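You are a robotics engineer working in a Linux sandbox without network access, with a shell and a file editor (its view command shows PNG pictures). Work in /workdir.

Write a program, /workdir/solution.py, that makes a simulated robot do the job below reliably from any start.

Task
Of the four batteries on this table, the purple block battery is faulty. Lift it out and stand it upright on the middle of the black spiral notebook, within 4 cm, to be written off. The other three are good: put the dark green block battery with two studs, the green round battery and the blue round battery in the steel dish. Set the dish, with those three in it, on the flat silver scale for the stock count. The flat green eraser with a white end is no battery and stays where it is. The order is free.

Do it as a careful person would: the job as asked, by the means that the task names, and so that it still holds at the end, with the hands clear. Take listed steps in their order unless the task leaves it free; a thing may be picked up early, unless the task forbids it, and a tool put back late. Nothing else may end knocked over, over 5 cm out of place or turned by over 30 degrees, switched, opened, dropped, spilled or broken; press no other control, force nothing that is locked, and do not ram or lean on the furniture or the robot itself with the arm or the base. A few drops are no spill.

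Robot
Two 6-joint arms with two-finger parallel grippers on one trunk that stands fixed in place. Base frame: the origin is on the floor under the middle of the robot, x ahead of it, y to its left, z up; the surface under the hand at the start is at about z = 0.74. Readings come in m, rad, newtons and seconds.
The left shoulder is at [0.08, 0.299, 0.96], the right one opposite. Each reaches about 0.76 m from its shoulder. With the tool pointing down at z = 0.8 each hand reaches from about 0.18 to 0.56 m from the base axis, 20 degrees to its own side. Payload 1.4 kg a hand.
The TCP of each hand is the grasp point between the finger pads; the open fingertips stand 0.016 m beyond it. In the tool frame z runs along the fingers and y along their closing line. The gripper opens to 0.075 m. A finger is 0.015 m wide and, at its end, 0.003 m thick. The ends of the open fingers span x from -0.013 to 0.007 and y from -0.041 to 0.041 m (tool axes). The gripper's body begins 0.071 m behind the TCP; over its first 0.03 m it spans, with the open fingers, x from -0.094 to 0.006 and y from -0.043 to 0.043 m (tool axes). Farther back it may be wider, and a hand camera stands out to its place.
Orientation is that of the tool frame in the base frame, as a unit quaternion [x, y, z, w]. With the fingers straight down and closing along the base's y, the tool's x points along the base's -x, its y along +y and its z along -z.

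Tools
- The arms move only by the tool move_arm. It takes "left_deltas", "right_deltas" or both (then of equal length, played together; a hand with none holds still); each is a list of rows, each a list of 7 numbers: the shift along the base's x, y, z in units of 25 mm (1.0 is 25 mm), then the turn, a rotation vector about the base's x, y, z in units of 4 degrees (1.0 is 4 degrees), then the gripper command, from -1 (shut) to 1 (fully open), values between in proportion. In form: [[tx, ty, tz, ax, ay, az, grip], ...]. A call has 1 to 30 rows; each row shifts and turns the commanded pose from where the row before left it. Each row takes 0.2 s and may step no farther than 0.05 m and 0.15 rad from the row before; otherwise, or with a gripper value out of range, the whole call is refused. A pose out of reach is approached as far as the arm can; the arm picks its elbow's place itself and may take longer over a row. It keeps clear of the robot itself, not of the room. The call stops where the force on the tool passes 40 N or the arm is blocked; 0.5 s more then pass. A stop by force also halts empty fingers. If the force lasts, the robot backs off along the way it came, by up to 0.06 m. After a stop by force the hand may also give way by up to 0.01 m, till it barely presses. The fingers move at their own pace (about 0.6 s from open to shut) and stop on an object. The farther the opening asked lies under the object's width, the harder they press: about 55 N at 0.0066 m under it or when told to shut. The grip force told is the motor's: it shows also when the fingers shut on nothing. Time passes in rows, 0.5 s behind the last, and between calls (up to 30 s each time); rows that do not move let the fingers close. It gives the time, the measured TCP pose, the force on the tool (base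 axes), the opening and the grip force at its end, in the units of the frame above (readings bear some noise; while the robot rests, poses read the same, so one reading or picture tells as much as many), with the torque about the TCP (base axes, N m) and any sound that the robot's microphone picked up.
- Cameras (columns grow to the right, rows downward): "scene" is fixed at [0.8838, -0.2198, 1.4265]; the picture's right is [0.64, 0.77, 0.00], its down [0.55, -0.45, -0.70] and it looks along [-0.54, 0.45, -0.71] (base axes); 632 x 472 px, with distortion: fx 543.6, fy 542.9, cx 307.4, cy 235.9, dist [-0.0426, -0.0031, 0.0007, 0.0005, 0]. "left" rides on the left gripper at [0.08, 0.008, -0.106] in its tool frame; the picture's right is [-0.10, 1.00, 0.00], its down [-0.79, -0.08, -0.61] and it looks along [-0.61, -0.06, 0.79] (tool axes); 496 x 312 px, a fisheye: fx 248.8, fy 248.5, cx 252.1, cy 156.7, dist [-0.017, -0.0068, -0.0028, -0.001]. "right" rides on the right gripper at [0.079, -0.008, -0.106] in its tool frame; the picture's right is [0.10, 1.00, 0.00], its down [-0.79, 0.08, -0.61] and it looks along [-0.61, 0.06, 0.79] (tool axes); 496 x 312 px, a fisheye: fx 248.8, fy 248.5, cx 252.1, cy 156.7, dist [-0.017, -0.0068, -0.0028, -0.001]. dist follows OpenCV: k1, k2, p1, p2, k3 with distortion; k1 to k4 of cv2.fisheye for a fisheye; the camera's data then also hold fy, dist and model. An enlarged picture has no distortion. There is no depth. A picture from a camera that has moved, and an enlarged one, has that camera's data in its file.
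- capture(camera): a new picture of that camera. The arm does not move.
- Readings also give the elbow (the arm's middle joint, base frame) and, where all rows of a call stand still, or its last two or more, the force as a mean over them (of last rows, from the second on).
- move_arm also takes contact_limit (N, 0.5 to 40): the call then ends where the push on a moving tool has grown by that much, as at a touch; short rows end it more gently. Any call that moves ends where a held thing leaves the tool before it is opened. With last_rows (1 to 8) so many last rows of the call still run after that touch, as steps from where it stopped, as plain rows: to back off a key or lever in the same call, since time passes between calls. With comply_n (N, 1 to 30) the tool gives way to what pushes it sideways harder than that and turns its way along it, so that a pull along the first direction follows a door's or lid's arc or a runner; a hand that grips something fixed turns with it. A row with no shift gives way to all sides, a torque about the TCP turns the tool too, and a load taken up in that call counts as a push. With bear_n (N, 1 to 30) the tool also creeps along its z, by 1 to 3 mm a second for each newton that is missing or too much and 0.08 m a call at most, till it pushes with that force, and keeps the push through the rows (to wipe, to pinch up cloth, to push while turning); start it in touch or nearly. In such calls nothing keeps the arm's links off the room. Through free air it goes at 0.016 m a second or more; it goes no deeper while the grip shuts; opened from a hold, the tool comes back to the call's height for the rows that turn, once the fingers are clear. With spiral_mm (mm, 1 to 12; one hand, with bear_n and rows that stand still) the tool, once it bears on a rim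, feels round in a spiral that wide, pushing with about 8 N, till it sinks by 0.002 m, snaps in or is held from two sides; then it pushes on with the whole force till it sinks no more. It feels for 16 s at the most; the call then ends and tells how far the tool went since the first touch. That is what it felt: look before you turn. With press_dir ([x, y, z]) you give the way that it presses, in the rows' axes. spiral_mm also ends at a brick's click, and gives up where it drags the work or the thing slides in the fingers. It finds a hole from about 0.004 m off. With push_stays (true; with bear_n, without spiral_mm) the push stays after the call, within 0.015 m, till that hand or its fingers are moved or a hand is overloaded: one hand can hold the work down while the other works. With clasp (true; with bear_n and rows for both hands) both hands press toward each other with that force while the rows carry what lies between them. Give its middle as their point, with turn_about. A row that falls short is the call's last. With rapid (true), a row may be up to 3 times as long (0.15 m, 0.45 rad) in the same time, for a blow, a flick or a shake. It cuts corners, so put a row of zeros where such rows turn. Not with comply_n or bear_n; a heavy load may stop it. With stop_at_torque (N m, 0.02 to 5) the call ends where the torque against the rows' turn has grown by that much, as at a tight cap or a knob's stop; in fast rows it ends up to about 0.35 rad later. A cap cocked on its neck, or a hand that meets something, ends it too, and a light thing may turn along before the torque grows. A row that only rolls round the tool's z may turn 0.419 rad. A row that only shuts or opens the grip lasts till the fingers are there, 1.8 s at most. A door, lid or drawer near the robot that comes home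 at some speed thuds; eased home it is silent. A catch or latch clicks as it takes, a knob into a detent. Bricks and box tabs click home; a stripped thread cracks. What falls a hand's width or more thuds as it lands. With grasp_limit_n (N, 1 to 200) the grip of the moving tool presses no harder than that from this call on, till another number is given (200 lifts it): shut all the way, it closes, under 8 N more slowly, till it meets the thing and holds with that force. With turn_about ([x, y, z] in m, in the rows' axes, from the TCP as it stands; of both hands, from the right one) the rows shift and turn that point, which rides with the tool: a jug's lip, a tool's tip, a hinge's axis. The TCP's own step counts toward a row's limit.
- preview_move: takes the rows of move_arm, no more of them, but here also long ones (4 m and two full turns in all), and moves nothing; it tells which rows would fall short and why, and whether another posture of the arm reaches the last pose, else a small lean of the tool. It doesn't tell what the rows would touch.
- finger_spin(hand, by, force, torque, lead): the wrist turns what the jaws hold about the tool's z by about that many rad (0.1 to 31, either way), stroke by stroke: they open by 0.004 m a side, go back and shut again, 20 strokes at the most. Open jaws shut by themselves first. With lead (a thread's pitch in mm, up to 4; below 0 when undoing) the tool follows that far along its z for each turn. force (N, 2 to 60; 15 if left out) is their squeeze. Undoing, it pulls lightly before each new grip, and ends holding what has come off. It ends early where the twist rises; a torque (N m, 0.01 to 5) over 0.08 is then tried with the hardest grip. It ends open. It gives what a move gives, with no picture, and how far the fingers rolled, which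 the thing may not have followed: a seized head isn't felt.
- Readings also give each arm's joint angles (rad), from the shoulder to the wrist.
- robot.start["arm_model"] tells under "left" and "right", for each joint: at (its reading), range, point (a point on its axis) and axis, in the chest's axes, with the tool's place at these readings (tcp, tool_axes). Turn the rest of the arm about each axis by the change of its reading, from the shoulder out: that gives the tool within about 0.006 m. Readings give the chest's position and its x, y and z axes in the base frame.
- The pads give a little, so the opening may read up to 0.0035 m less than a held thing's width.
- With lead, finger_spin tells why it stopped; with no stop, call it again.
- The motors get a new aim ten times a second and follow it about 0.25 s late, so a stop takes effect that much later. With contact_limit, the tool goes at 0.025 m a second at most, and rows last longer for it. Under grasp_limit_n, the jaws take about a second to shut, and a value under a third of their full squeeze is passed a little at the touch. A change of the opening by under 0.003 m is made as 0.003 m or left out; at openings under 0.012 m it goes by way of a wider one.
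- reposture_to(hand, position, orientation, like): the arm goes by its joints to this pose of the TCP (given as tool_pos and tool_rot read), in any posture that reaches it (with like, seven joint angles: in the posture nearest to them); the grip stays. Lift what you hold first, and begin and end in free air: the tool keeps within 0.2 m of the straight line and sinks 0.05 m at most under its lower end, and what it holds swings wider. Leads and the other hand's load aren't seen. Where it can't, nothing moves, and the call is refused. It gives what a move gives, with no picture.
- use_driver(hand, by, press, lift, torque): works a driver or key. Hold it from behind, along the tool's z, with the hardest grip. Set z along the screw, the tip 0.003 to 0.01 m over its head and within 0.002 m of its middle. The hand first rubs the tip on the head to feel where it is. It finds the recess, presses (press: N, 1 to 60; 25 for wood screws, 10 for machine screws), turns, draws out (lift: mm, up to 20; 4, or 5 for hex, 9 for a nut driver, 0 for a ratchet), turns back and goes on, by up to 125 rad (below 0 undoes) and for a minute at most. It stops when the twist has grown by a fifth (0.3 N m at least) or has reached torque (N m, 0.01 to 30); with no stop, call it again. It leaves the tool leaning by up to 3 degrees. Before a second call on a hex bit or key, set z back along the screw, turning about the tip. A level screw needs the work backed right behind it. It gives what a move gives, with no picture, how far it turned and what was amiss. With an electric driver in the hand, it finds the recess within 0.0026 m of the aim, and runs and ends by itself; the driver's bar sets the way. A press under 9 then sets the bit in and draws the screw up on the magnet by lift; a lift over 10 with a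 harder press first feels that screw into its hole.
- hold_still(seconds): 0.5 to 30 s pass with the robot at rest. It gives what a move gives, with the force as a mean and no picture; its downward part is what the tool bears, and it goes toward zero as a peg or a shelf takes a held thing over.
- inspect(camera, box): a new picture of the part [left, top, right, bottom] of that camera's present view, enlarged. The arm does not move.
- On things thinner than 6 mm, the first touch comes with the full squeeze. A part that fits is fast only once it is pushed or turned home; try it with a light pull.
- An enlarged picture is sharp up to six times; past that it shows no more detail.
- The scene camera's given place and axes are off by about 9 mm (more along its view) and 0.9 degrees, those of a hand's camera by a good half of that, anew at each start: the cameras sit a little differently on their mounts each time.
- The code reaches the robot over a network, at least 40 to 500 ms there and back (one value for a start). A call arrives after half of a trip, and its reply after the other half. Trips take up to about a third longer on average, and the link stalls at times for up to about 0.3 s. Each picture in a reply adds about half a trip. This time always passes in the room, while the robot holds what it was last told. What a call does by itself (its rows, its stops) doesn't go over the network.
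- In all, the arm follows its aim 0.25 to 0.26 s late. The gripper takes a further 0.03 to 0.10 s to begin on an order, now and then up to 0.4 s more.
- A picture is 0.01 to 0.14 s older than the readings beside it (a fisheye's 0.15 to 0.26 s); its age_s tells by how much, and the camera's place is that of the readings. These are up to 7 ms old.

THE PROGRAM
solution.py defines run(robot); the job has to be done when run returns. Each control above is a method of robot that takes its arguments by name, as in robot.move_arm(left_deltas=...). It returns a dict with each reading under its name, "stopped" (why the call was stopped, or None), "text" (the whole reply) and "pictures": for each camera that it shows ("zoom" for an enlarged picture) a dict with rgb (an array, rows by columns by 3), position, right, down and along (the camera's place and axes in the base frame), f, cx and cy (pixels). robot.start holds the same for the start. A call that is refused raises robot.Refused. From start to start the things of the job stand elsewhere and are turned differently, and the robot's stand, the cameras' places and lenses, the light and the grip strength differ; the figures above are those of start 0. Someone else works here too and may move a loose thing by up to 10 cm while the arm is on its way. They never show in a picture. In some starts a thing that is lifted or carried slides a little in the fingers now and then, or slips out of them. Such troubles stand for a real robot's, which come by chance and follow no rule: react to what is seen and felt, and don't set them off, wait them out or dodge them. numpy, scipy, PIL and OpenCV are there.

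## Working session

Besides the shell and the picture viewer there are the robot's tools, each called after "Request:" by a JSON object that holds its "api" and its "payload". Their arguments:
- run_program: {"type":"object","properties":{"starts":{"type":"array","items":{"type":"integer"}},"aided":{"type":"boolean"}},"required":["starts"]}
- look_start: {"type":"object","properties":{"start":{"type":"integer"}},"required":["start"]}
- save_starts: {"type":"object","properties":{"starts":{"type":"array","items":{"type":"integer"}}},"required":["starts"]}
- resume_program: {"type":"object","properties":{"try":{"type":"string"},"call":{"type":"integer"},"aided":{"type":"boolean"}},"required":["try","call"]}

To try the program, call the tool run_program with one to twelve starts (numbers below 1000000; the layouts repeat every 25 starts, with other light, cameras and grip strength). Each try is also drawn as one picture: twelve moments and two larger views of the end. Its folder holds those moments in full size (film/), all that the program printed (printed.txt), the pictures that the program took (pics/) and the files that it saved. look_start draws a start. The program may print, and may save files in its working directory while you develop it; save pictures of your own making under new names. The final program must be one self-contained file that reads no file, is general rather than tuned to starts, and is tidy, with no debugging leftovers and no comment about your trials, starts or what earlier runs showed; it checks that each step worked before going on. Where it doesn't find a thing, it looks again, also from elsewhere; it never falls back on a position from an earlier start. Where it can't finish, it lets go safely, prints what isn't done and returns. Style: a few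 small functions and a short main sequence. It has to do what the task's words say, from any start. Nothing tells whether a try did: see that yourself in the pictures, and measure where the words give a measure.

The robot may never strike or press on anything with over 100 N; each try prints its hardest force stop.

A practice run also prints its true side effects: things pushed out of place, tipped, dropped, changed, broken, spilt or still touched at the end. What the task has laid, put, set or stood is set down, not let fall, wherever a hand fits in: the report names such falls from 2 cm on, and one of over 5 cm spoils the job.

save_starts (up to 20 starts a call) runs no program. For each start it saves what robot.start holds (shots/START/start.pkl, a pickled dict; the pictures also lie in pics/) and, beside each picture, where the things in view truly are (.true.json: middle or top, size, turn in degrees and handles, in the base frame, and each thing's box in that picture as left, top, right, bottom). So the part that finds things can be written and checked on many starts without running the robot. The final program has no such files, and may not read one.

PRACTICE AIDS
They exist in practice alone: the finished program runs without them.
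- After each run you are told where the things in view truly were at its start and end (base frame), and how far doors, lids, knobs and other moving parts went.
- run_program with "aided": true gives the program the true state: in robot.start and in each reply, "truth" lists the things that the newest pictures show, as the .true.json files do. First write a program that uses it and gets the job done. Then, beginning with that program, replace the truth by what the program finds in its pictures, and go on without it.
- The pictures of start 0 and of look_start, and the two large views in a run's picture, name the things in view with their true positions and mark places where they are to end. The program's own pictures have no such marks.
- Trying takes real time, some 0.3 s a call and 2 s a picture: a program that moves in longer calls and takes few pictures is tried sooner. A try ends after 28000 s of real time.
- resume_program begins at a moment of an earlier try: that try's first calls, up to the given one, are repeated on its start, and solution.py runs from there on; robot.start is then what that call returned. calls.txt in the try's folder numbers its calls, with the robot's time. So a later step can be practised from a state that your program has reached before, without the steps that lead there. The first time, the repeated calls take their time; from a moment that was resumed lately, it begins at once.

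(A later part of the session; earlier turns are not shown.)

```bash
cd /workdir && ls dev src && wc -l src/*.py && cat src/a_things.py src/b_seeing.py
```

```text
dev:
beam.py
build.sh
camerr.py
colours.py
common.py
ed.py
exphead.py
hook.py
keep_debug.py
meas.py
meas2.py
park.py
rec.py
replay.py
rim_ref.pkl
rl.py
sheet.py
sheet0.png
sheet1.png
sheet2.png
sheet2.py
sheeth.png
sol.py
src_v1
story.sh
t_big.py
t_blocks.py
t_cellgrip.py
t_close.py
t_dish.py
t_gb.py
t_gb2.py
t_lying.py
t_open.py
t_plan.py
t_pnp.py
t_refit.py
t_release.py
t_rim.py
t_rim2.py
t_show.py
t_small.py
t_studs.py
t_z.py
t_zoom.py
tr.sh
v.png
v0.png
v1.png
vhand.png
vscene.png

src:
a_things.py
b_seeing.py
c_planning.py
d_arms.py
e_finding.py
f_job.py
  115 src/a_things.py
  242 src/b_seeing.py
  220 src/c_planning.py
  111 src/d_arms.py
  101 src/e_finding.py
  277 src/f_job.py
 1066 total
"""Stands the faulty battery on the notebook, puts the good ones in the dish and the dish on the scale.

The scene camera makes a map of the table. Before every grip and every set-down the hand's own camera
corrects that map; heights are found by touch. After every step the table is surveyed again, and
whatever is not as it should be is done anew.
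"""
from collections import namedtuple
from contextlib import suppress
from dataclasses import dataclass, replace
from itertools import combinations, islice, product

import cv2
import numpy as np
from numpy.linalg import norm
from scipy.ndimage import map_coordinates
from scipy.spatial.transform import Rotation

# ---------------------------------------------------------------- the things

PURPLE, GREEN_BLOCK = "purple block battery", "green block battery"
GREEN_CELL, BLUE_CELL, ERASER = "green round battery", "blue round battery", "eraser"
NOTEBOOK, DISH, SCALE = "notebook", "dish", "scale"
BLOCKS, CELLS, GOOD = (PURPLE, GREEN_BLOCK), (BLUE_CELL, GREEN_CELL), (BLUE_CELL, GREEN_CELL, GREEN_BLOCK)
GOAL = {PURPLE: NOTEBOOK, BLUE_CELL: DISH, GREEN_CELL: DISH, GREEN_BLOCK: DISH, DISH: SCALE}
COLOUR = {PURPLE: "purple", BLUE_CELL: "blue", GREEN_CELL: "green", GREEN_BLOCK: "green", ERASER: "green"}

# Half sizes of the part that is looked for, and what studs, caps or a white end add to it.
HALF = {**dict.fromkeys(BLOCKS, (0.0128, 0.0084, 0.0225)), **dict.fromkeys(CELLS, (0.019, 0.0071, 0.0071)),
        ERASER: (0.0192, 0.011, 0.006), NOTEBOOK: (0.076, 0.105, 0.0065), SCALE: (0.11, 0.085, 0.009),
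        DISH: (0.074, 0.074, 0.021)}
EXTRA = {**dict.fromkeys(BLOCKS, (0, 0, 0.003)), **dict.fromkeys(CELLS, (0.012, 0, 0)),
         ERASER: (0.023, 0, 0), NOTEBOOK: (0.004, 0, 0), SCALE: (0, 0, 0), DISH: (0.001, 0.001, 0)}
DISH_INNER, DISH_SLOPE, DISH_BOTTOM = 0.0645, 0.25, 0.014  # inner radius at half height, flare, floor's height
DISH_DROOP = 0.006  # held by its wall, the dish hangs this much lower than it stood
PAN_SHIFT = 0.018  # the scale's pan lies this far from its middle, away from the display
TABLE = 0.74
UP, LEVEL = np.array([0.0, 0.0, 1.0]), np.array([1.0, 1.0, 0.0])


class Setback(Exception):
    """A step did not go as planned and has to be taken up again."""


def turn(axis, angle):
    """The rotation matrix, or matrices, about an axis."""
    return Rotation.from_rotvec(np.multiply.outer(angle, axis)).as_matrix()


def ring(count):
    """Unit vectors all round in the level plane."""
    return turn(UP, np.arange(count) * 2 * np.pi / count)[:, :, 0]


@dataclass
class Thing:
    name: str
    pos: np.ndarray
    rot: np.ndarray
    match: float = 1.0

    @property
    def bulk(self):
        return np.add(HALF[self.name], EXTRA[self.name])

    @property
    def top(self):
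        return self.pos[2] + abs(self.rot[2]) @ self.bulk

    @property
    def bottom(self):
        return self.pos[2] - abs(self.rot[2]) @ HALF[self.name]

    @property
    def surface(self):
        """The height at which something rests on, or in, this thing."""
        return self.bottom + DISH_BOTTOM if self.name == DISH else self.top

    @property
    def middle(self):
        """The place on that surface where a load belongs."""
        shift = PAN_SHIFT * self.rot[:, 0] if self.name == SCALE else 0
        return at_level(self.pos + shift, self.surface)

    def covers(self, point):
        local = ((point - self.pos) @ self.rot)[:2]
        return norm(local) < HALF[DISH][0] if self.name == DISH else all(abs(local) < HALF[self.name][:2])

    def distance(self, points, hollow):
        """How far points are from the thing or from the room under it; below 0 inside."""
        local = (np.maximum(points, [-np.inf, -np.inf, self.pos[2]]) - self.pos) @ self.rot
        if self.name != DISH:
            return box_distance(abs(local) - self.bulk)
        radius = norm(local[..., :2], axis=-1)
        inner = hollow * (DISH_INNER + DISH_SLOPE * np.minimum(local[..., 2], HALF[DISH][2]))
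        sideways = np.maximum(inner - radius, radius - self.bulk[0])
        return box_distance(np.stack([sideways, local[..., 2] - self.bulk[2]], -1))


def box_distance(excess):
    return norm(np.maximum(excess, 0), axis=-1) + np.minimum(excess.max(-1), 0)


def resting_turns(name):
    """The ways a thing can rest on a level surface."""
    lying = [turn([1, 0, 0], np.pi / 2), turn([0, 1, 0], np.pi / 2)] if name in BLOCKS else []
    return [np.eye(3)] + lying


def apart(a, b):
    return norm((a - b)[:2])


def at_level(pos, z):
    return np.append(pos[:2], z)


# ---------------------------------------------------------------- seeing

WOOD = np.array([220.0, 184.0, 126.0])  # pictures are balanced so that the table has this colour
WORK_MIDDLE, WORK_REACH = np.array([0.48, 0.04, TABLE]), np.array([0.32, 0.66])
# Seen under a cosine below this, a glossy face mirrors the table and loses its colour.
GRAZING = {PURPLE: 0.08, GREEN_BLOCK: 0.2, BLUE_CELL: 0.25, GREEN_CELL: 0.25, ERASER: 0.0}
FINGERTIP, TIP_SPACING = np.array([0.005, 0.0, 0.015]), 0.078


class View:
    """One picture with its camera's geometry and its balanced colours."""

    def __init__(self, picture, gains=1.0, shift=0.0):
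        self.picture = picture
        self.origin = np.add(picture["position"], shift)
        self.axes = np.array([picture["right"], picture["down"], picture["along"]])
        self.focal = np.array([picture["f"], picture.get("fy", picture["f"])])
        self.centre = np.array([picture["cx"], picture["cy"]])
        self.size = np.array(picture["rgb"].shape[1::-1])
        self.fisheye = picture.get("model") == "fisheye"
        self.dist = np.array(picture.get("dist", [0.0] * 5), float)
        rgb = cv2.GaussianBlur(picture["rgb"].astype(np.float32), (0, 0), 0.8) * gains
        red, green, blue = np.log(rgb + 6).transpose(2, 0, 1)
        self.red, self.blue, self.light = red - green, blue - green, green - np.log(WOOD[1] + 6)

    def project(self, points):
        local = (points - self.origin) @ self.axes.T
        flat = local[..., :2] / np.maximum(local[..., 2:], 1e-3)
        r2, k = (flat ** 2).sum(-1, keepdims=True) + 1e-12, self.dist
        if self.fisheye:
            angle = np.arctan(np.sqrt(r2))
            flat = flat * angle * np.polyval([*k[::-1], 1], angle ** 2) / np.sqrt(r2)
        else:
            r2, skew = np.minimum(r2, 2), k[[3, 2]]
            flat = flat * (np.polyval([k[4], k[1], k[0], 1], r2) + 2 * (flat @ skew)[..., None]) + r2 * skew
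        return flat * self.focal + self.centre

    def ray(self, pixel):
        undistort = cv2.fisheye.undistortPoints if self.fisheye else cv2.undistortPoints
        flat = undistort(((pixel - self.centre) / self.focal).reshape(1, 1, 2), np.eye(3), self.dist)
        return np.append(flat, 1) @ self.axes

    def at_height(self, ray, z):
        return self.origin + ray * (z - self.origin[2]) / ray[2]

    def pixel_size(self, point):
        return norm(point - self.origin) / self.focal[0]

    def sample(self, image, points, outside=np.nan, order=1):
        pixels = np.moveaxis(self.project(points), -1, 0)[::-1]
        return map_coordinates(image, pixels, order=order, cval=outside)

    def shows(self, point, margin):
        pixel, margin = self.project(point), margin / self.pixel_size(point)
        return all(pixel > margin) and all(pixel < self.size - margin)

    def hide(self, bodies):
        """Blanks out convex bodies, each given by its points."""
        hidden = np.zeros(self.red.shape, np.uint8)
        for points in bodies:
            cv2.fillConvexPoly(hidden, cv2.convexHull(self.project(points).astype(np.int32)), 1)
        self.red[cv2.dilate(hidden, np.ones((11, 11))) > 0] = np.nan

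    def mask(self, colour):
        red, blue = self.red, self.blue
        mask = {"green": (red + 0.46 * blue < -0.2) & (blue < -0.05) & (red + blue < -0.34),
                "blue": (red < -0.05) & (blue > 0.08) & (blue - red > 0.3),
                "purple": (red > 0.12) & (red + blue > 0.25) & (red - blue < 0.5)}[colour]
        if colour == "purple":  # its flanks turn brownish where they mirror the table
            faint = (red > 0.12) & (red + 0.5 * blue > 0.14) & (red - blue < 0.6)
            _, labels = cv2.connectedComponents(faint.astype(np.uint8))
            mask = np.isin(labels, labels[faint & (red > 0.12) & (blue > 0.25)])
        return mask.astype(np.uint8)


def white_balance(picture):
    """The gains that give the table in this picture its known colour."""
    view = View(picture)
    grid = np.stack(np.meshgrid(np.linspace(0.25, 0.7, 40), np.linspace(-0.5, 0.5, 60), [TABLE]), -1)
    colours = np.stack([view.sample(picture["rgb"][..., k], grid, 0).ravel() for k in range(3)], 1).astype(float)
    wood = (colours[:, 0] > 1.18 * colours[:, 2]) & (colours[:, 1] > 80)
    return WOOD / np.median(colours[wood], 0) if wood.any() else np.ones(3)


def mount_error(view, brightest, pos, rot):
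    """How far a hand's camera sits from its stated place (tool axes), told by the open fingertips."""
    rays = []
    for side in (-0.5, 0.5):
        left, top = view.project(pos + rot @ (FINGERTIP + [0, side * TIP_SPACING, 0])).astype(int) - 24
        patch = cv2.resize(brightest[top:top + 56, left:left + 48], None, fx=4, fy=4, interpolation=cv2.INTER_CUBIC)
        dark = patch < np.mean(np.percentile(patch, [2, 50]))
        _, labels = cv2.connectedComponents(dark.astype(np.uint8))
        rows, columns = np.nonzero(labels == 1 + np.bincount(labels[-1], minlength=2)[1:].argmax())
        if not len(rows):
            return None
        apex = np.array([columns[rows < rows.min() + 8].mean(), rows.min()])
        rays.append(view.ray((apex + 0.5) / 4 - 0.5 + [left, top]) @ rot)
    ranges, misfit, *_ = np.linalg.lstsq(np.c_[-rays[0], rays[1]], [0, TIP_SPACING, 0], rcond=None)
    error = FINGERTIP - ranges @ rays / 2 - (view.origin - pos) @ rot
    return error if misfit.sum() < 0.0015 ** 2 and norm(error) < 0.02 else None


def edge_distances(mask, bridge):
    """Each pixel's distance from the rim of the mask's patches, their lettering filled in up to `bridge` pixels."""
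    disc = cv2.getStructuringElement(cv2.MORPH_ELLIPSE, (int(np.clip(bridge, 3, 31)) | 1,) * 2)
    mask = cv2.morphologyEx(cv2.morphologyEx(mask, cv2.MORPH_OPEN, np.ones((3, 3))), cv2.MORPH_CLOSE, disc)
    cv2.drawContours(mask, cv2.findContours(mask, cv2.RETR_EXTERNAL, cv2.CHAIN_APPROX_NONE)[0], -1, 1, -1)
    outside, inside = (cv2.distanceTransform(m, cv2.DIST_L2, 5) for m in (1 - mask, mask))
    return np.clip(np.where(mask, 0.5 - inside, outside - 0.5), -200, 200)


def perimeter(is_round):
    """Points all round a unit circle or square in the level plane, and the outward normals there."""
    normals = ring(48)
    edge = normals if is_round else normals / abs(normals).max(1, keepdims=True)
    return edge, normals if is_round else np.trunc(edge * 1.001)


def block_outline(name, toward):
    """The edges round those faces of a unit cube that show their colour."""
    corners = np.array(list(product((-1, 1), repeat=3)))
    edges = np.array([pair for pair in combinations(corners, 2) if np.dot(*pair) == 1])
    shown = (abs(toward) - HALF[name]) / norm(toward) > GRAZING[name]
    return edges[(edges.mean(1) * toward * shown > 0).sum(1) == 1]


def sleeve_outline(name, toward):
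    """The edges round the near side of a round or square unit sleeve."""
    edge, normals = (np.roll(values, 1, 1) for values in perimeter(name in CELLS))
    facing_us = normals @ toward / norm(toward)
    shown = facing_us > min(GRAZING[name], facing_us.max() / 2)
    shown |= (name == ERASER) & (abs(normals).sum(1) > 1) & (np.roll(shown, 1) | np.roll(shown, -1))
    end = np.roll(edge, -facing_us.argmin(), 0)[np.roll(shown, -facing_us.argmin())]
    points = np.vstack([end + [1, 0, 0], end[::-1] - [1, 0, 0]])
    return np.stack([points, np.roll(points, -1, 0)], 1)


def silhouette(view, name, pos, rot, count=64):
    """Evenly spaced points on the outline of a small thing's coloured part."""
    edges = (block_outline if name in BLOCKS else sleeve_outline)(name, (view.origin - pos) @ rot)
    starts, ends = (edges * HALF[name] @ rot.T + pos).transpose(1, 0, 2)
    run = np.append(0, np.cumsum(norm(view.project(ends) - view.project(starts), axis=1)))
    share, index = np.modf(np.interp((np.arange(count) + 0.5) * run[-1] / count, run, np.arange(len(run))))
    return starts[index.astype(int)] + share[:, None] * (ends - starts)[index.astype(int)]


def fit_small(view, distances, guess, give):
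    """Moves a small thing till its outline lies on the colour's edge; give: doubt in height and tilt."""
    scale = view.pixel_size(guess.pos)
    crispness = 3 if guess.name in BLOCKS else 1  # a crisp outline tells its distance better than a glossy one
    stiffness = 1 / np.array([1, 1, crispness * give[0], give[1], give[1], 100]) ** 2
    state, nudge = np.zeros(6), np.repeat([0.0003, 0.015], 3)
    for soft in np.geomspace(0.005, 0.0006, 14):
        rot = turn(state[3:] * LEVEL, 1.0) @ turn(UP, state[5]) @ guess.rot
        arms = silhouette(view, guess.name, guess.pos + state[:3], rot) - guess.pos - state[:3]
        moves = [0 * arms] + [0 * arms + e for e in np.eye(3) * nudge[0]]
        moves += [np.cross(e, arms) for e in np.eye(3) * nudge[3]]
        values = view.sample(distances, guess.pos + state[:3] + arms + moves, 200) * scale
        slopes = np.clip(values[1:] - values[0], -0.001, 0.001) / nudge[:, None]
        weighted = slopes / (1 + (values[0] / soft) ** 2) / (2 * soft) ** 2
        normal = weighted @ slopes.T + np.diag(stiffness + 1 / (25 * nudge) ** 2)
        state -= np.linalg.solve(normal, weighted @ values[0] + stiffness * state)
    match = np.mean(1 / (1 + (values[0] / 0.0012) ** 4))
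    return Thing(guess.name, guess.pos + state[:3] * LEVEL, turn(UP, state[5]) @ guess.rot, match)


def stud_size(view, block, end):
    """The radius of the widest gap in a block's colour at one of its ends."""
    core, face = (np.array(list(product(np.linspace(-1, 1, 21), np.linspace(-1, 1, 15), [z]))) * block.bulk
                  @ block.rot.T + block.pos for z in (0, end))
    _, labels = cv2.connectedComponents(view.mask(COLOUR[block.name]))
    own = np.uint8(labels == 1 + np.bincount(view.sample(labels, core, 0, order=0), minlength=2)[1:].argmax())
    if not own.any():
        return 0.0
    gaps = np.uint8(cv2.fillConvexPoly(0 * own, cv2.convexHull(cv2.findNonZero(own)), 1) > own)
    return view.sample(cv2.distanceTransform(gaps, cv2.DIST_L2, 5), face, 0).max() * view.pixel_size(block.pos)


def studs_first(view, block, before):
    """A block with its own z toward the studs, as the end that faces the camera tells; else as it was before."""
    toward = (view.origin - block.pos) / norm(view.origin - block.pos) @ block.rot[:, 2]
    size = stud_size(view, block, np.sign(toward))
    studded, plain = size > 0.0014, size < 0.0008 and abs(toward) > 0.45
    if studded or plain:
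        right_way = studded == (toward > 0)
    else:
        right_way = before is None or before.rot[:, 2] @ block.rot[:, 2] > -0.5
    rot = block.rot if right_way else block.rot * [-1, 1, -1]
    return replace(block, rot=rot, match=block.match + 0.1 * studded - 0.1 * (rot[2, 2] < -0.5))


def outline_match(view, name, poses, band):
    """For poses (place, tilt, turn) of a big thing: the share of its outline that parts grey from wood."""
    (edge, normals), half = perimeter(name == DISH), np.array(HALF[name])
    rot = Rotation.from_rotvec(poses[:, 3:] * LEVEL).as_matrix() @ turn(UP, poses[:, 5])

    def read(image, outward, rise):
        local = (edge + rise * UP) * half + outward * normals
        return view.sample(image, local @ rot.transpose(0, 2, 1) + poses[:, None, :3])

    grey = np.clip((0.44 - view.red + view.blue) / 0.24, 0, 1)
    inside, outside = read(grey, -band, 1), read(grey, band, 1)
    if name == DISH:
        line = np.ptp([read(view.light, outward, 1) for outward in (-0.003, -0.001, 0.001)], axis=0)
        return np.nan_to_num(inside * np.maximum(1 - outside, 0.9 * np.minimum(line / 0.25, 1))).mean(1)
    dark = np.clip((-0.35 - read(view.light, -band - 0.008, 1)) / 0.5, 0, 1)
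    shade = 0.4 + 0.6 * (dark if name == NOTEBOOK else 1 - dark)
    return np.nan_to_num(inside * shade * (1 - np.fmin(outside, read(grey, band, -1)))).mean(1)


def fit_big(view, name, around, reach, give):
    """Searches for the notebook, the dish or the scale, ever more finely round the best poses so far."""
    random = np.random.default_rng(0)
    count = int(np.prod(reach) * 2e5) + 4000
    span = np.array([*reach, 1.5 * give[0], 0, 0, 0 if name == DISH else np.pi])
    poses = np.append(around, [0, 0, 0]) + random.uniform(-1, 1, (count, 6)) * span
    poses = poses[~(view.sample(view.red - view.blue, poses[:, :3] + HALF[name] * UP, 1) > 0.35)]
    if not len(poses):
        return Thing(name, around, np.eye(3), 0.0)
    for band in np.geomspace(0.014, 0.0015, 9):
        match = outline_match(view, name, poses, band)
        doubt = ((poses[:, 2:5] - [around[2], 0, 0]) / [give[0], give[1], give[1]]) ** 2
        best = np.argsort(0.003 * doubt.sum(1) - match)[:25]
        found, quality = poses[best[:8]], match[best[0]]
        spread = np.minimum(band * np.array([0.5, 0.5, 0.8, 8, 8, 6]), [1, 1, give[0], give[1], give[1], span[5]])
        poses = np.repeat(poses[best], 40, 0) + random.normal(size=(40 * len(best), 6)) * spread
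    pose = found[norm(found[:, :2] - found[0, :2], axis=1) < 0.005].mean(0)
    return Thing(name, at_level(pose, around[2]), turn(UP, found[0, 5]), quality)


def facing(view, scale, before):
    """The scale with its own x pointing away from the pale green display."""
    if before is not None and abs(before.rot[:, 0] @ scale.rot[:, 0]) > 0.9:
        right_way = before.rot[:, 0] @ scale.rot[:, 0] > 0
    else:
        strip = np.array(list(product(np.linspace(0.075, 0.095, 5), np.linspace(-0.04, 0.04, 17), [HALF[SCALE][2]])))
        front, back = (np.nanmean(view.sample(view.red + view.blue, scale.pos + strip * [end, 1, 1] @ scale.rot.T))
                       for end in (-1, 1))
        right_way = not front > back
    return scale if right_way else replace(scale, rot=scale.rot * [-1, -1, 1])
```

```bash
cd /workdir && cat src/c_planning.py src/d_arms.py
```

```text
# ---------------------------------------------------------------- planning

HANDS, OPEN = ("left", "right"), 0.075
UPPER_ARM, FOREARM, WRIST_TO_TCP = 0.264, 0.2523, np.array([0.044, 0.0, 0.1663])
DOWN = np.diag([-1.0, 1.0, -1.0])
TRUNK_CORNER = np.array([0.17, 0.46, 0.865])
AWKWARD, TOO_COSTLY = 7, 14

Plan = namedtuple("Plan", "hold spot goal cost")  # the goal is None for a spot on the bare table


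@dataclass
class Hold:
    """Where a hand grips a thing, in the thing's own axes, with its width there and the opening to come with."""
    hand: str
    pos: np.ndarray
    rot: np.ndarray
    width: float
    gap: float
    cost: float

    def at(self, pos, rot):
        return pos + rot @ self.pos, rot @ self.rot


def slack(shoulder, pos, rot):
    """How far the arm stays from its limits at these tool poses, in rad; below 0 out of reach."""
    x, y, z = np.moveaxis(pos - rot @ WRIST_TO_TCP - shoulder, -1, 0)
    local = turn(UP, -np.arctan2(y, x)) @ rot
    pitch = np.arctan2(local[..., 0, 2], local[..., 2, 2]) % (2 * np.pi)
    cos, sin = np.cos(pitch), np.sin(pitch)
    roll = np.arctan2(*(local[..., 0, k] * cos - local[..., 2, k] * sin for k in (1, 0)))
    out, up = np.hypot(x, y) - 0.02 - 0.074 * sin, z - 0.074 * cos
    span = np.hypot(out, up)
    bend = np.arccos(np.clip((span ** 2 - UPPER_ARM ** 2 - FOREARM ** 2) / (2 * UPPER_ARM * FOREARM), -1, 1))
    upper = np.arctan2(out, up) - np.arctan2(FOREARM * np.sin(bend), UPPER_ARM + FOREARM * np.cos(bend))
    return np.min([10 * (UPPER_ARM + FOREARM - 0.005 - span), 2.6 - bend, 1.53 - abs(pitch - upper - bend - 0.24),
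                   2.0 - abs(roll), 1.3 - abs(np.arcsin(local[..., 1, 2])), 10 * (np.hypot(x, y) - 0.15)], 0)


def hand_shape(gap):
    """Points on the two wedge-shaped fingers, the gripper's body and its camera, in the tool's axes."""
    z = np.linspace(0.016, -0.054, 11)
    back = np.interp(-z, [-0.016, 0.04, 0.054], [-0.007, -0.057, -0.094])
    outer = gap / 2 + np.interp(-z, [-0.016, 0.008, 0.048], [0.003, 0.0065, 0.024])
    fingers = [np.c_[x, side * outer, z] for x in (back, back / 2, 0 * z + 0.007) for side in (-1, 1)]
    body = product(np.linspace(-0.094, 0.006, 5), np.linspace(-0.05, 0.05, 5), [-0.066])
    camera = product((0.07, 0.095), (-0.02, 0.0, 0.02), (-0.101, -0.125))
    return np.vstack([*fingers, *body, *camera])


def body_shape(thing):
    """Points on a thing, in its own axes."""
    if thing.name == DISH:
        return np.vstack([ring(24) * thing.bulk + rise * UP * HALF[DISH] for rise in (-1, 1)])
    return np.array(list(product(np.linspace(-1, 1, 5), (-1, 1), (-1, 0, 1)))) * thing.bulk


def placed(shape, pos, rot):
    return shape @ np.swapaxes(rot, -1, -2) + pos[..., None, :]


def room(things, points, floor=TABLE, hollow=True):
    """The least distance of each set of points from the things that rise above a floor, and from the trunk."""
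    gaps = [thing.distance(points, hollow) for thing in things if thing.top > floor + 0.004]
    trunk = box_distance(np.stack([points[..., 0], abs(points[..., 1]), points[..., 2]], -1) - TRUNK_CORNER)
    return np.min([trunk, *gaps], (0, -1))


def worry(margin, scale):
    """A cost that grows as a margin shrinks, and is endless where there is none."""
    return np.where(margin > 0, 5 * np.exp(-abs(margin) / scale), np.inf)


def pose_cost(arms, hand, pos, rot, gap, things, floor):
    """How awkward tool poses are: near the arm's limits, near other things, leaning, or tried before in vain."""
    shoulder = arms.shoulder(hand)
    reach = np.minimum(slack(shoulder, pos, rot), slack(shoulder, pos + 0.07 * UP, rot))
    shape, costs, ok = hand_shape(gap), np.full(len(pos), np.inf), reach > 0
    points = placed(shape, pos[ok], rot[ok])
    free = np.minimum(room(things, points, floor), points[:, shape[:, 2] < -0.03, 2].min(-1) - floor)
    lean = np.arccos(np.clip(-rot[ok, 2, 2], -1, 1))
    costs[ok] = worry(reach[ok], 0.08) + worry(free, 0.006) + (lean / 0.55) ** 3
    for failed_pos, failed_rot in arms.failures[hand]:
        costs += 2.5 * (norm((pos - failed_pos) * LEVEL, axis=1) < 0.07) * ((rot * failed_rot).sum((1, 2)) > 2.97)
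    return costs


def is_low(thing):
    return thing.top - thing.bottom < 0.035


def release_gap(thing, width):
    return OPEN if thing.name == PURPLE else min(width + (0.009 if is_low(thing) else 0.026), OPEN)


def pinches(thing):
    """Each (point, closing line, way down, width, cost) at which a thing can be pinched."""
    if thing.name == DISH:
        cos, sin = np.array([1, DISH_SLOPE]) / np.hypot(1, DISH_SLOPE)
        pinch = HALF[DISH] + 0.002 * LEVEL - 0.016 * np.array([sin, sin, cos])
        return [(thing.pos + (out + UP) * pinch, cos * out - sin * UP, -cos * UP - sin * out, 0.003, 0)
                for out in ring(20)]
    point = thing.pos + 0.008 * (thing.name in BLOCKS) * thing.rot[:, 2]
    widths = 2 * np.array(HALF[thing.name]) + EXTRA[thing.name]
    return [(point, thing.rot[:, k], -UP, widths[k], np.interp(widths[k], [0.017, 0.026, 0.05], [0, 0.5, 5]))
            for k in range(3) if abs(thing.rot[2, k]) < 0.5]


def holds(arms, things, name, hand):
    """A hand's holds on a thing: either way round, leaning about the closing line, opened as wide as there is room."""
    thing, around = things[name], [other for other in things.values() if other.name != name]
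    leans = [-12, 0, 12, 24, 35] if name == DISH else [-30, -15, 0, 12, 24, 35] + [45] * (name in BLOCKS)
    now, facing_now = arms.pose(hand)
    for (point, across, down, width, cost), flip, lean in product(pinches(thing), (1, -1), np.radians(leans)):
        rot = np.c_[np.cross(across, down) * flip, across * flip, down] @ turn([0, 1, 0], -lean)
        pos = point - 0.008 * rot[:, 2]
        if name != DISH:
            pos[2] = thing.bottom + (0.002 if is_low(thing) else 0.018) - 0.016 * rot[2, 2] + 0.007 * abs(rot[2, 0])
        if apart(thing.pos, now) < 0.12:
            cost += Rotation.from_matrix(rot @ facing_now.T).magnitude()
        gaps = np.minimum(width + np.array([0.032, 0.022, 0.013]), OPEN)
        costs = cost + np.array([0, 0.5, 1.5]) + [
            pose_cost(arms, hand, pos[None], rot[None], gap, around, thing.bottom)[0] for gap in gaps]
        yield Hold(hand, (pos - thing.pos) @ thing.rot, thing.rot.T @ rot, width, gaps[costs.argmin()], costs.min())


def spots(thing, goal):
    """Places, turns and their costs for a thing on its goal, or on the bare table if the goal is None."""
    rots = turn(UP, np.arange(24) * np.pi / 12) @ (np.eye(3) if thing.name == PURPLE and goal else thing.rot)
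    if goal is None:
        floors, rots = list(product(np.linspace(0.26, 0.56, 7), np.linspace(-0.4, 0.4, 17), [TABLE])), rots[::2]
    elif goal.name == DISH:
        floors = goal.middle + np.vstack([0 * UP, 0.01 * ring(6), 0.019 * ring(12), 0.027 * ring(24), 0.036 * ring(16)])
    else:
        floors = goal.middle + np.vstack([0 * UP, 0.01 * ring(8)])
    places = np.repeat(floors + UP * (abs(rots[0, 2]) @ HALF[thing.name]), len(rots), 0)
    rots, away = np.tile(rots, (len(floors), 1, 1)), (places - (goal.middle if goal else thing.pos)) * LEVEL
    if goal and thing.name in CELLS:  # side by side, with room between them
        along, across = (abs((away * rots[:, :, k]).sum(1)) for k in (0, 1))
        return places, rots, 120 * abs(across - 0.027) + 60 * along
    return places, rots, norm(away, axis=1) * (3 if goal is None else 80 if goal.name == DISH else 150)


def way(shoulder, start, end, step):
    """Poses that lead round the shoulder, keep a load level and never turn the wrist through its stop."""
    def polar(pos, rot):
        heading = np.arctan2(*(pos - shoulder)[1::-1])
        twist = (np.arctan2(-rot[0, 1], rot[1, 1]) - heading + np.pi) % (2 * np.pi) - np.pi
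        return np.array([apart(pos, shoulder), heading, pos[2], heading + twist]), turn(UP, -heading - twist) @ rot

    (first, tilt), (last, last_tilt) = polar(*start), polar(*end)
    swing, change = Rotation.from_matrix(last_tilt @ tilt.T).as_rotvec(), abs(last - first)
    length = max(norm(change[:3] * [1, max(first[0], last[0]), 1]), (change[3] + norm(swing)) / 3.4)
    shares = np.linspace(0, 1, int(length / step) + 2)
    radius, heading, height, yaw = (first + np.outer(shares, last - first)).T
    places = np.c_[shoulder[:2] + radius[:, None] * turn(UP, heading)[:, :2, 0], height]
    return places, turn(UP, yaw) @ turn(swing, shares) @ tilt


def contents(things):
    """The names of the small things that are in the dish."""
    return [name for name in COLOUR if name in things and DISH in things and things[DISH].covers(things[name].pos)]


def others(things, name):
    """All things but this one and what rides in it."""
    riding = contents(things) if name == DISH else []
    return [thing for thing in things.values() if thing.name not in (name, *riding)]


def plans(arms, things, name, goal, options):
    """The feasible plans with these holds, the easiest first."""
    thing, around, floor = things[name], others(things, name), goal.surface if goal else TABLE
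    places, rots, costs = spots(thing, goal)
    costs += worry(room(around, placed(body_shape(thing), places, rots), floor) - (0 if goal else 0.025), 0.005)
    places, rots, costs = (values[costs < TOO_COSTLY] for values in (places, rots, costs))
    ranked, best = [], TOO_COSTLY
    for hold in sorted(options, key=lambda hold: hold.cost):
        if hold.cost > best or not len(costs):
            break
        totals = hold.cost + costs + pose_cost(arms, hold.hand, *hold.at(places, rots),
                                               release_gap(thing, hold.width), around, floor)
        ranked += [(totals[k], hold, k) for k in np.flatnonzero(totals < TOO_COSTLY)]
        best = min(best, totals.min() + 0.5)
    for total, hold, k in sorted(ranked, key=lambda entry: entry[0]):
        shoulder = arms.shoulder(hold.hand)
        path = way(shoulder, hold.at(thing.pos, thing.rot), hold.at(places[k], rots[k]), 0.04)
        if slack(shoulder, np.maximum(path[0], [-1, -1, TABLE + 0.09]), path[1]).min() > 0:
            yield Plan(hold, Thing(name, places[k], rots[k]), goal, total)


def choose(arms, things, name, hands=HANDS):
    """A plan that takes a thing to its goal or, if that is awkward, to a better place on the table; else None."""
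    def all_holds(things, hands):
        return [hold for hand in hands for hold in holds(arms, things, name, hand)]

    goal, options = things[GOAL[name]], all_holds(things, hands)
    best = next(plans(arms, things, name, goal, options), None)
    for relay in islice(plans(arms, things, name, None, options), 0, 800, 13):
        if best and best.cost < max(AWKWARD, relay.cost + 2):
            break
        later = moved(things, relay.spot)
        for onward in islice(plans(arms, later, name, goal, all_holds(later, HANDS)), 1):
            cost = max(relay.cost, onward.cost) + 2
            best = best if best and best.cost < cost else relay._replace(cost=cost)
    return best


def moved(things, thing):
    """The map with a thing in a new pose; what is in the dish goes along."""
    before, result = things[thing.name], {**things, thing.name: thing}
    spin = thing.rot @ before.rot.T
    for name in contents(things) if thing.name == DISH else []:
        inside = things[name]
        pos = at_level(thing.pos + spin @ (inside.pos - before.pos), thing.surface + inside.pos[2] - inside.bottom)
        result[name] = Thing(name, pos, spin @ inside.rot)
    return result


# ---------------------------------------------------------------- moving

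class Arms:
    """Both arms, commanded in the map's frame, which lies by an offset from the frame of each arm's readings."""

    def __init__(self, robot):
        self.robot, self.readings = robot, robot.start
        self.offset, self.measured = dict.fromkeys(HANDS, np.zeros(3)), set()
        self.opening = dict.fromkeys(HANDS, OPEN)
        self.failures = {hand: [] for hand in HANDS}

    def note_failure(self):
        for hand in HANDS:
            self.failures[hand].append(self.pose(hand))

    def correct(self, hand, error):
        """Shifts a hand's offset; the other one's goes along till it has been measured itself."""
        self.measured.add(hand)
        for other in {hand} | set(HANDS) - self.measured:
            self.offset[other] = self.offset[other] + error

    def pose(self, hand):
        rot = Rotation.from_quat(self.readings[hand + "_tool_rot"]).as_matrix()
        return self.readings[hand + "_tool_pos"] + self.offset[hand], rot

    def height(self, hand):
        return self.pose(hand)[0][2]

    def gap(self, hand):
        return self.readings[hand + "_finger_gap"]

    def shoulder(self, hand):
        x, y, _ = self.robot.start["arm_model"][hand]["point"][0]
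        return self.robot.start["chest position"] + self.offset[hand] + [x, y, 0]

    def follow(self, hand, places, rots, **feeling):
        """Goes through the poses, a row each. Only a move that feels its way may be stopped."""
        pos, rot = self.pose(hand)
        spins = Rotation.from_matrix(rots @ np.transpose([rot, *rots[:-1]], (0, 2, 1))).as_rotvec(degrees=True)
        grips = np.full(len(places), 2 * self.opening[hand] / OPEN - 1)
        rows = np.c_[np.diff([pos, *places], axis=0) / 0.025, spins / 4, grips]
        for part in np.array_split(rows, (len(rows) + 29) // 30):
            self.readings = self.robot.move_arm(**{hand + "_deltas": part.tolist()}, **feeling)
            if self.readings["stopped"] and feeling:
                return
            if self.readings["stopped"]:
                raise Setback(f"the {hand} arm was {self.readings['stopped']}")

    def head_for(self, hand, pos, rot, step=0.015, **feeling):
        places, rots = way(self.shoulder(hand), self.pose(hand), (pos, rot), step)
        self.follow(hand, places[1:], rots[1:], **feeling)

    def stay(self, hand, rows, **feeling):
        self.follow(hand, *(np.array([part] * rows) for part in self.pose(hand)), **feeling)

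    def set_fingers(self, hand, opening):
        self.opening[hand] = opening
        self.stay(hand, 2)

    def hover(self, hand, pos, rot, within):
        """Goes to a pose nearby, or stays above it, and makes up for what the soft joints fall short."""
        for attempt in range(5):
            if attempt and apart(self.pose(hand)[0], pos) < within and self.height(hand) > pos[2] - 0.006:
                break
            self.head_for(hand, at_level(pos, max(pos[2], self.height(hand))), rot)

    def rise(self, hand, height):
        """Goes straight up, by small steps at first, since a load bends the arm before it comes along."""
        pos, rot = self.pose(hand)
        for step in (0.025, 0.03, 0.1, 0.1, 0.1):
            if self.height(hand) < height - 0.008:
                self.head_for(hand, at_level(pos, min(height, self.height(hand) + step)), rot)

    def lower(self, hand, pos, rot):
        """Sinks gently to a pose, making up for its drift stage by stage, unless something is in the way."""
        for _ in range(3 + int((self.height(hand) - pos[2]) / 0.02)):
            if self.height(hand) < pos[2] + 0.004 or self.readings[hand + "_force"][2] > 6:
                break
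            self.head_for(hand, at_level(pos, max(pos[2], self.height(hand) - 0.028)), rot, 0.005, contact_limit=12)

    def touch(self, hand, lowest):
        """Creeps down till the hand, or what it holds, bears on something, and then eases the push."""
        before = np.inf
        while lowest < self.height(hand) < before - 0.003:
            before = self.height(hand)
            self.stay(hand, 12, bear_n=4, press_dir=[0, 0, -1])
        self.stay(hand, 12, bear_n=1, press_dir=[0, 0, -1])

    def travel(self, hand, pos, rot, things, load=None):
        """Goes up and across to above a pose, just high enough to clear the things. load: its points in tool axes."""
        shape = hand_shape(max(self.opening[hand], self.gap(hand)))
        shape, step, least = (shape, 0.04, 0.085) if load is None else (np.vstack([shape, load]), 0.018, 0.055)
        clearance = 0.025 + (0.005 if load is None else 0.12 * np.ptp(load, axis=0).max())
        places, rots = way(self.shoulder(hand), self.pose(hand), (pos, rot), step)
        lifts = np.arange(0, 0.2, 0.004)
        points = placed(shape, places + lifts[:, None, None] * UP, rots)
        clear = (points[..., 2].min(-1) > TABLE + least) & (room(things, points, hollow=False) > clearance)
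        steps = abs(np.subtract.outer(*[np.arange(len(places))] * 2))
        places[:, 2] = np.max(places[:, 2] + lifts[clear.argmax(0)] - 0.6 * step * np.maximum(steps - 1, 0), 1)
        self.rise(hand, places[0, 2])
        self.follow(hand, places, rots)
        return places[-1]

    def park(self, things, but=None):
        """Swings both hands aside, out of the scene camera's sight lines."""
        for hand, heading in zip(HANDS, (1.65, -1.65)):
            pos, rot = self.shoulder(hand) + turn(UP, heading) @ [0.26, 0, -0.02], turn(UP, heading) @ DOWN
            if hand != but and norm(self.pose(hand)[0] - pos) > 0.08:
                self.travel(hand, pos, rot, things)
```

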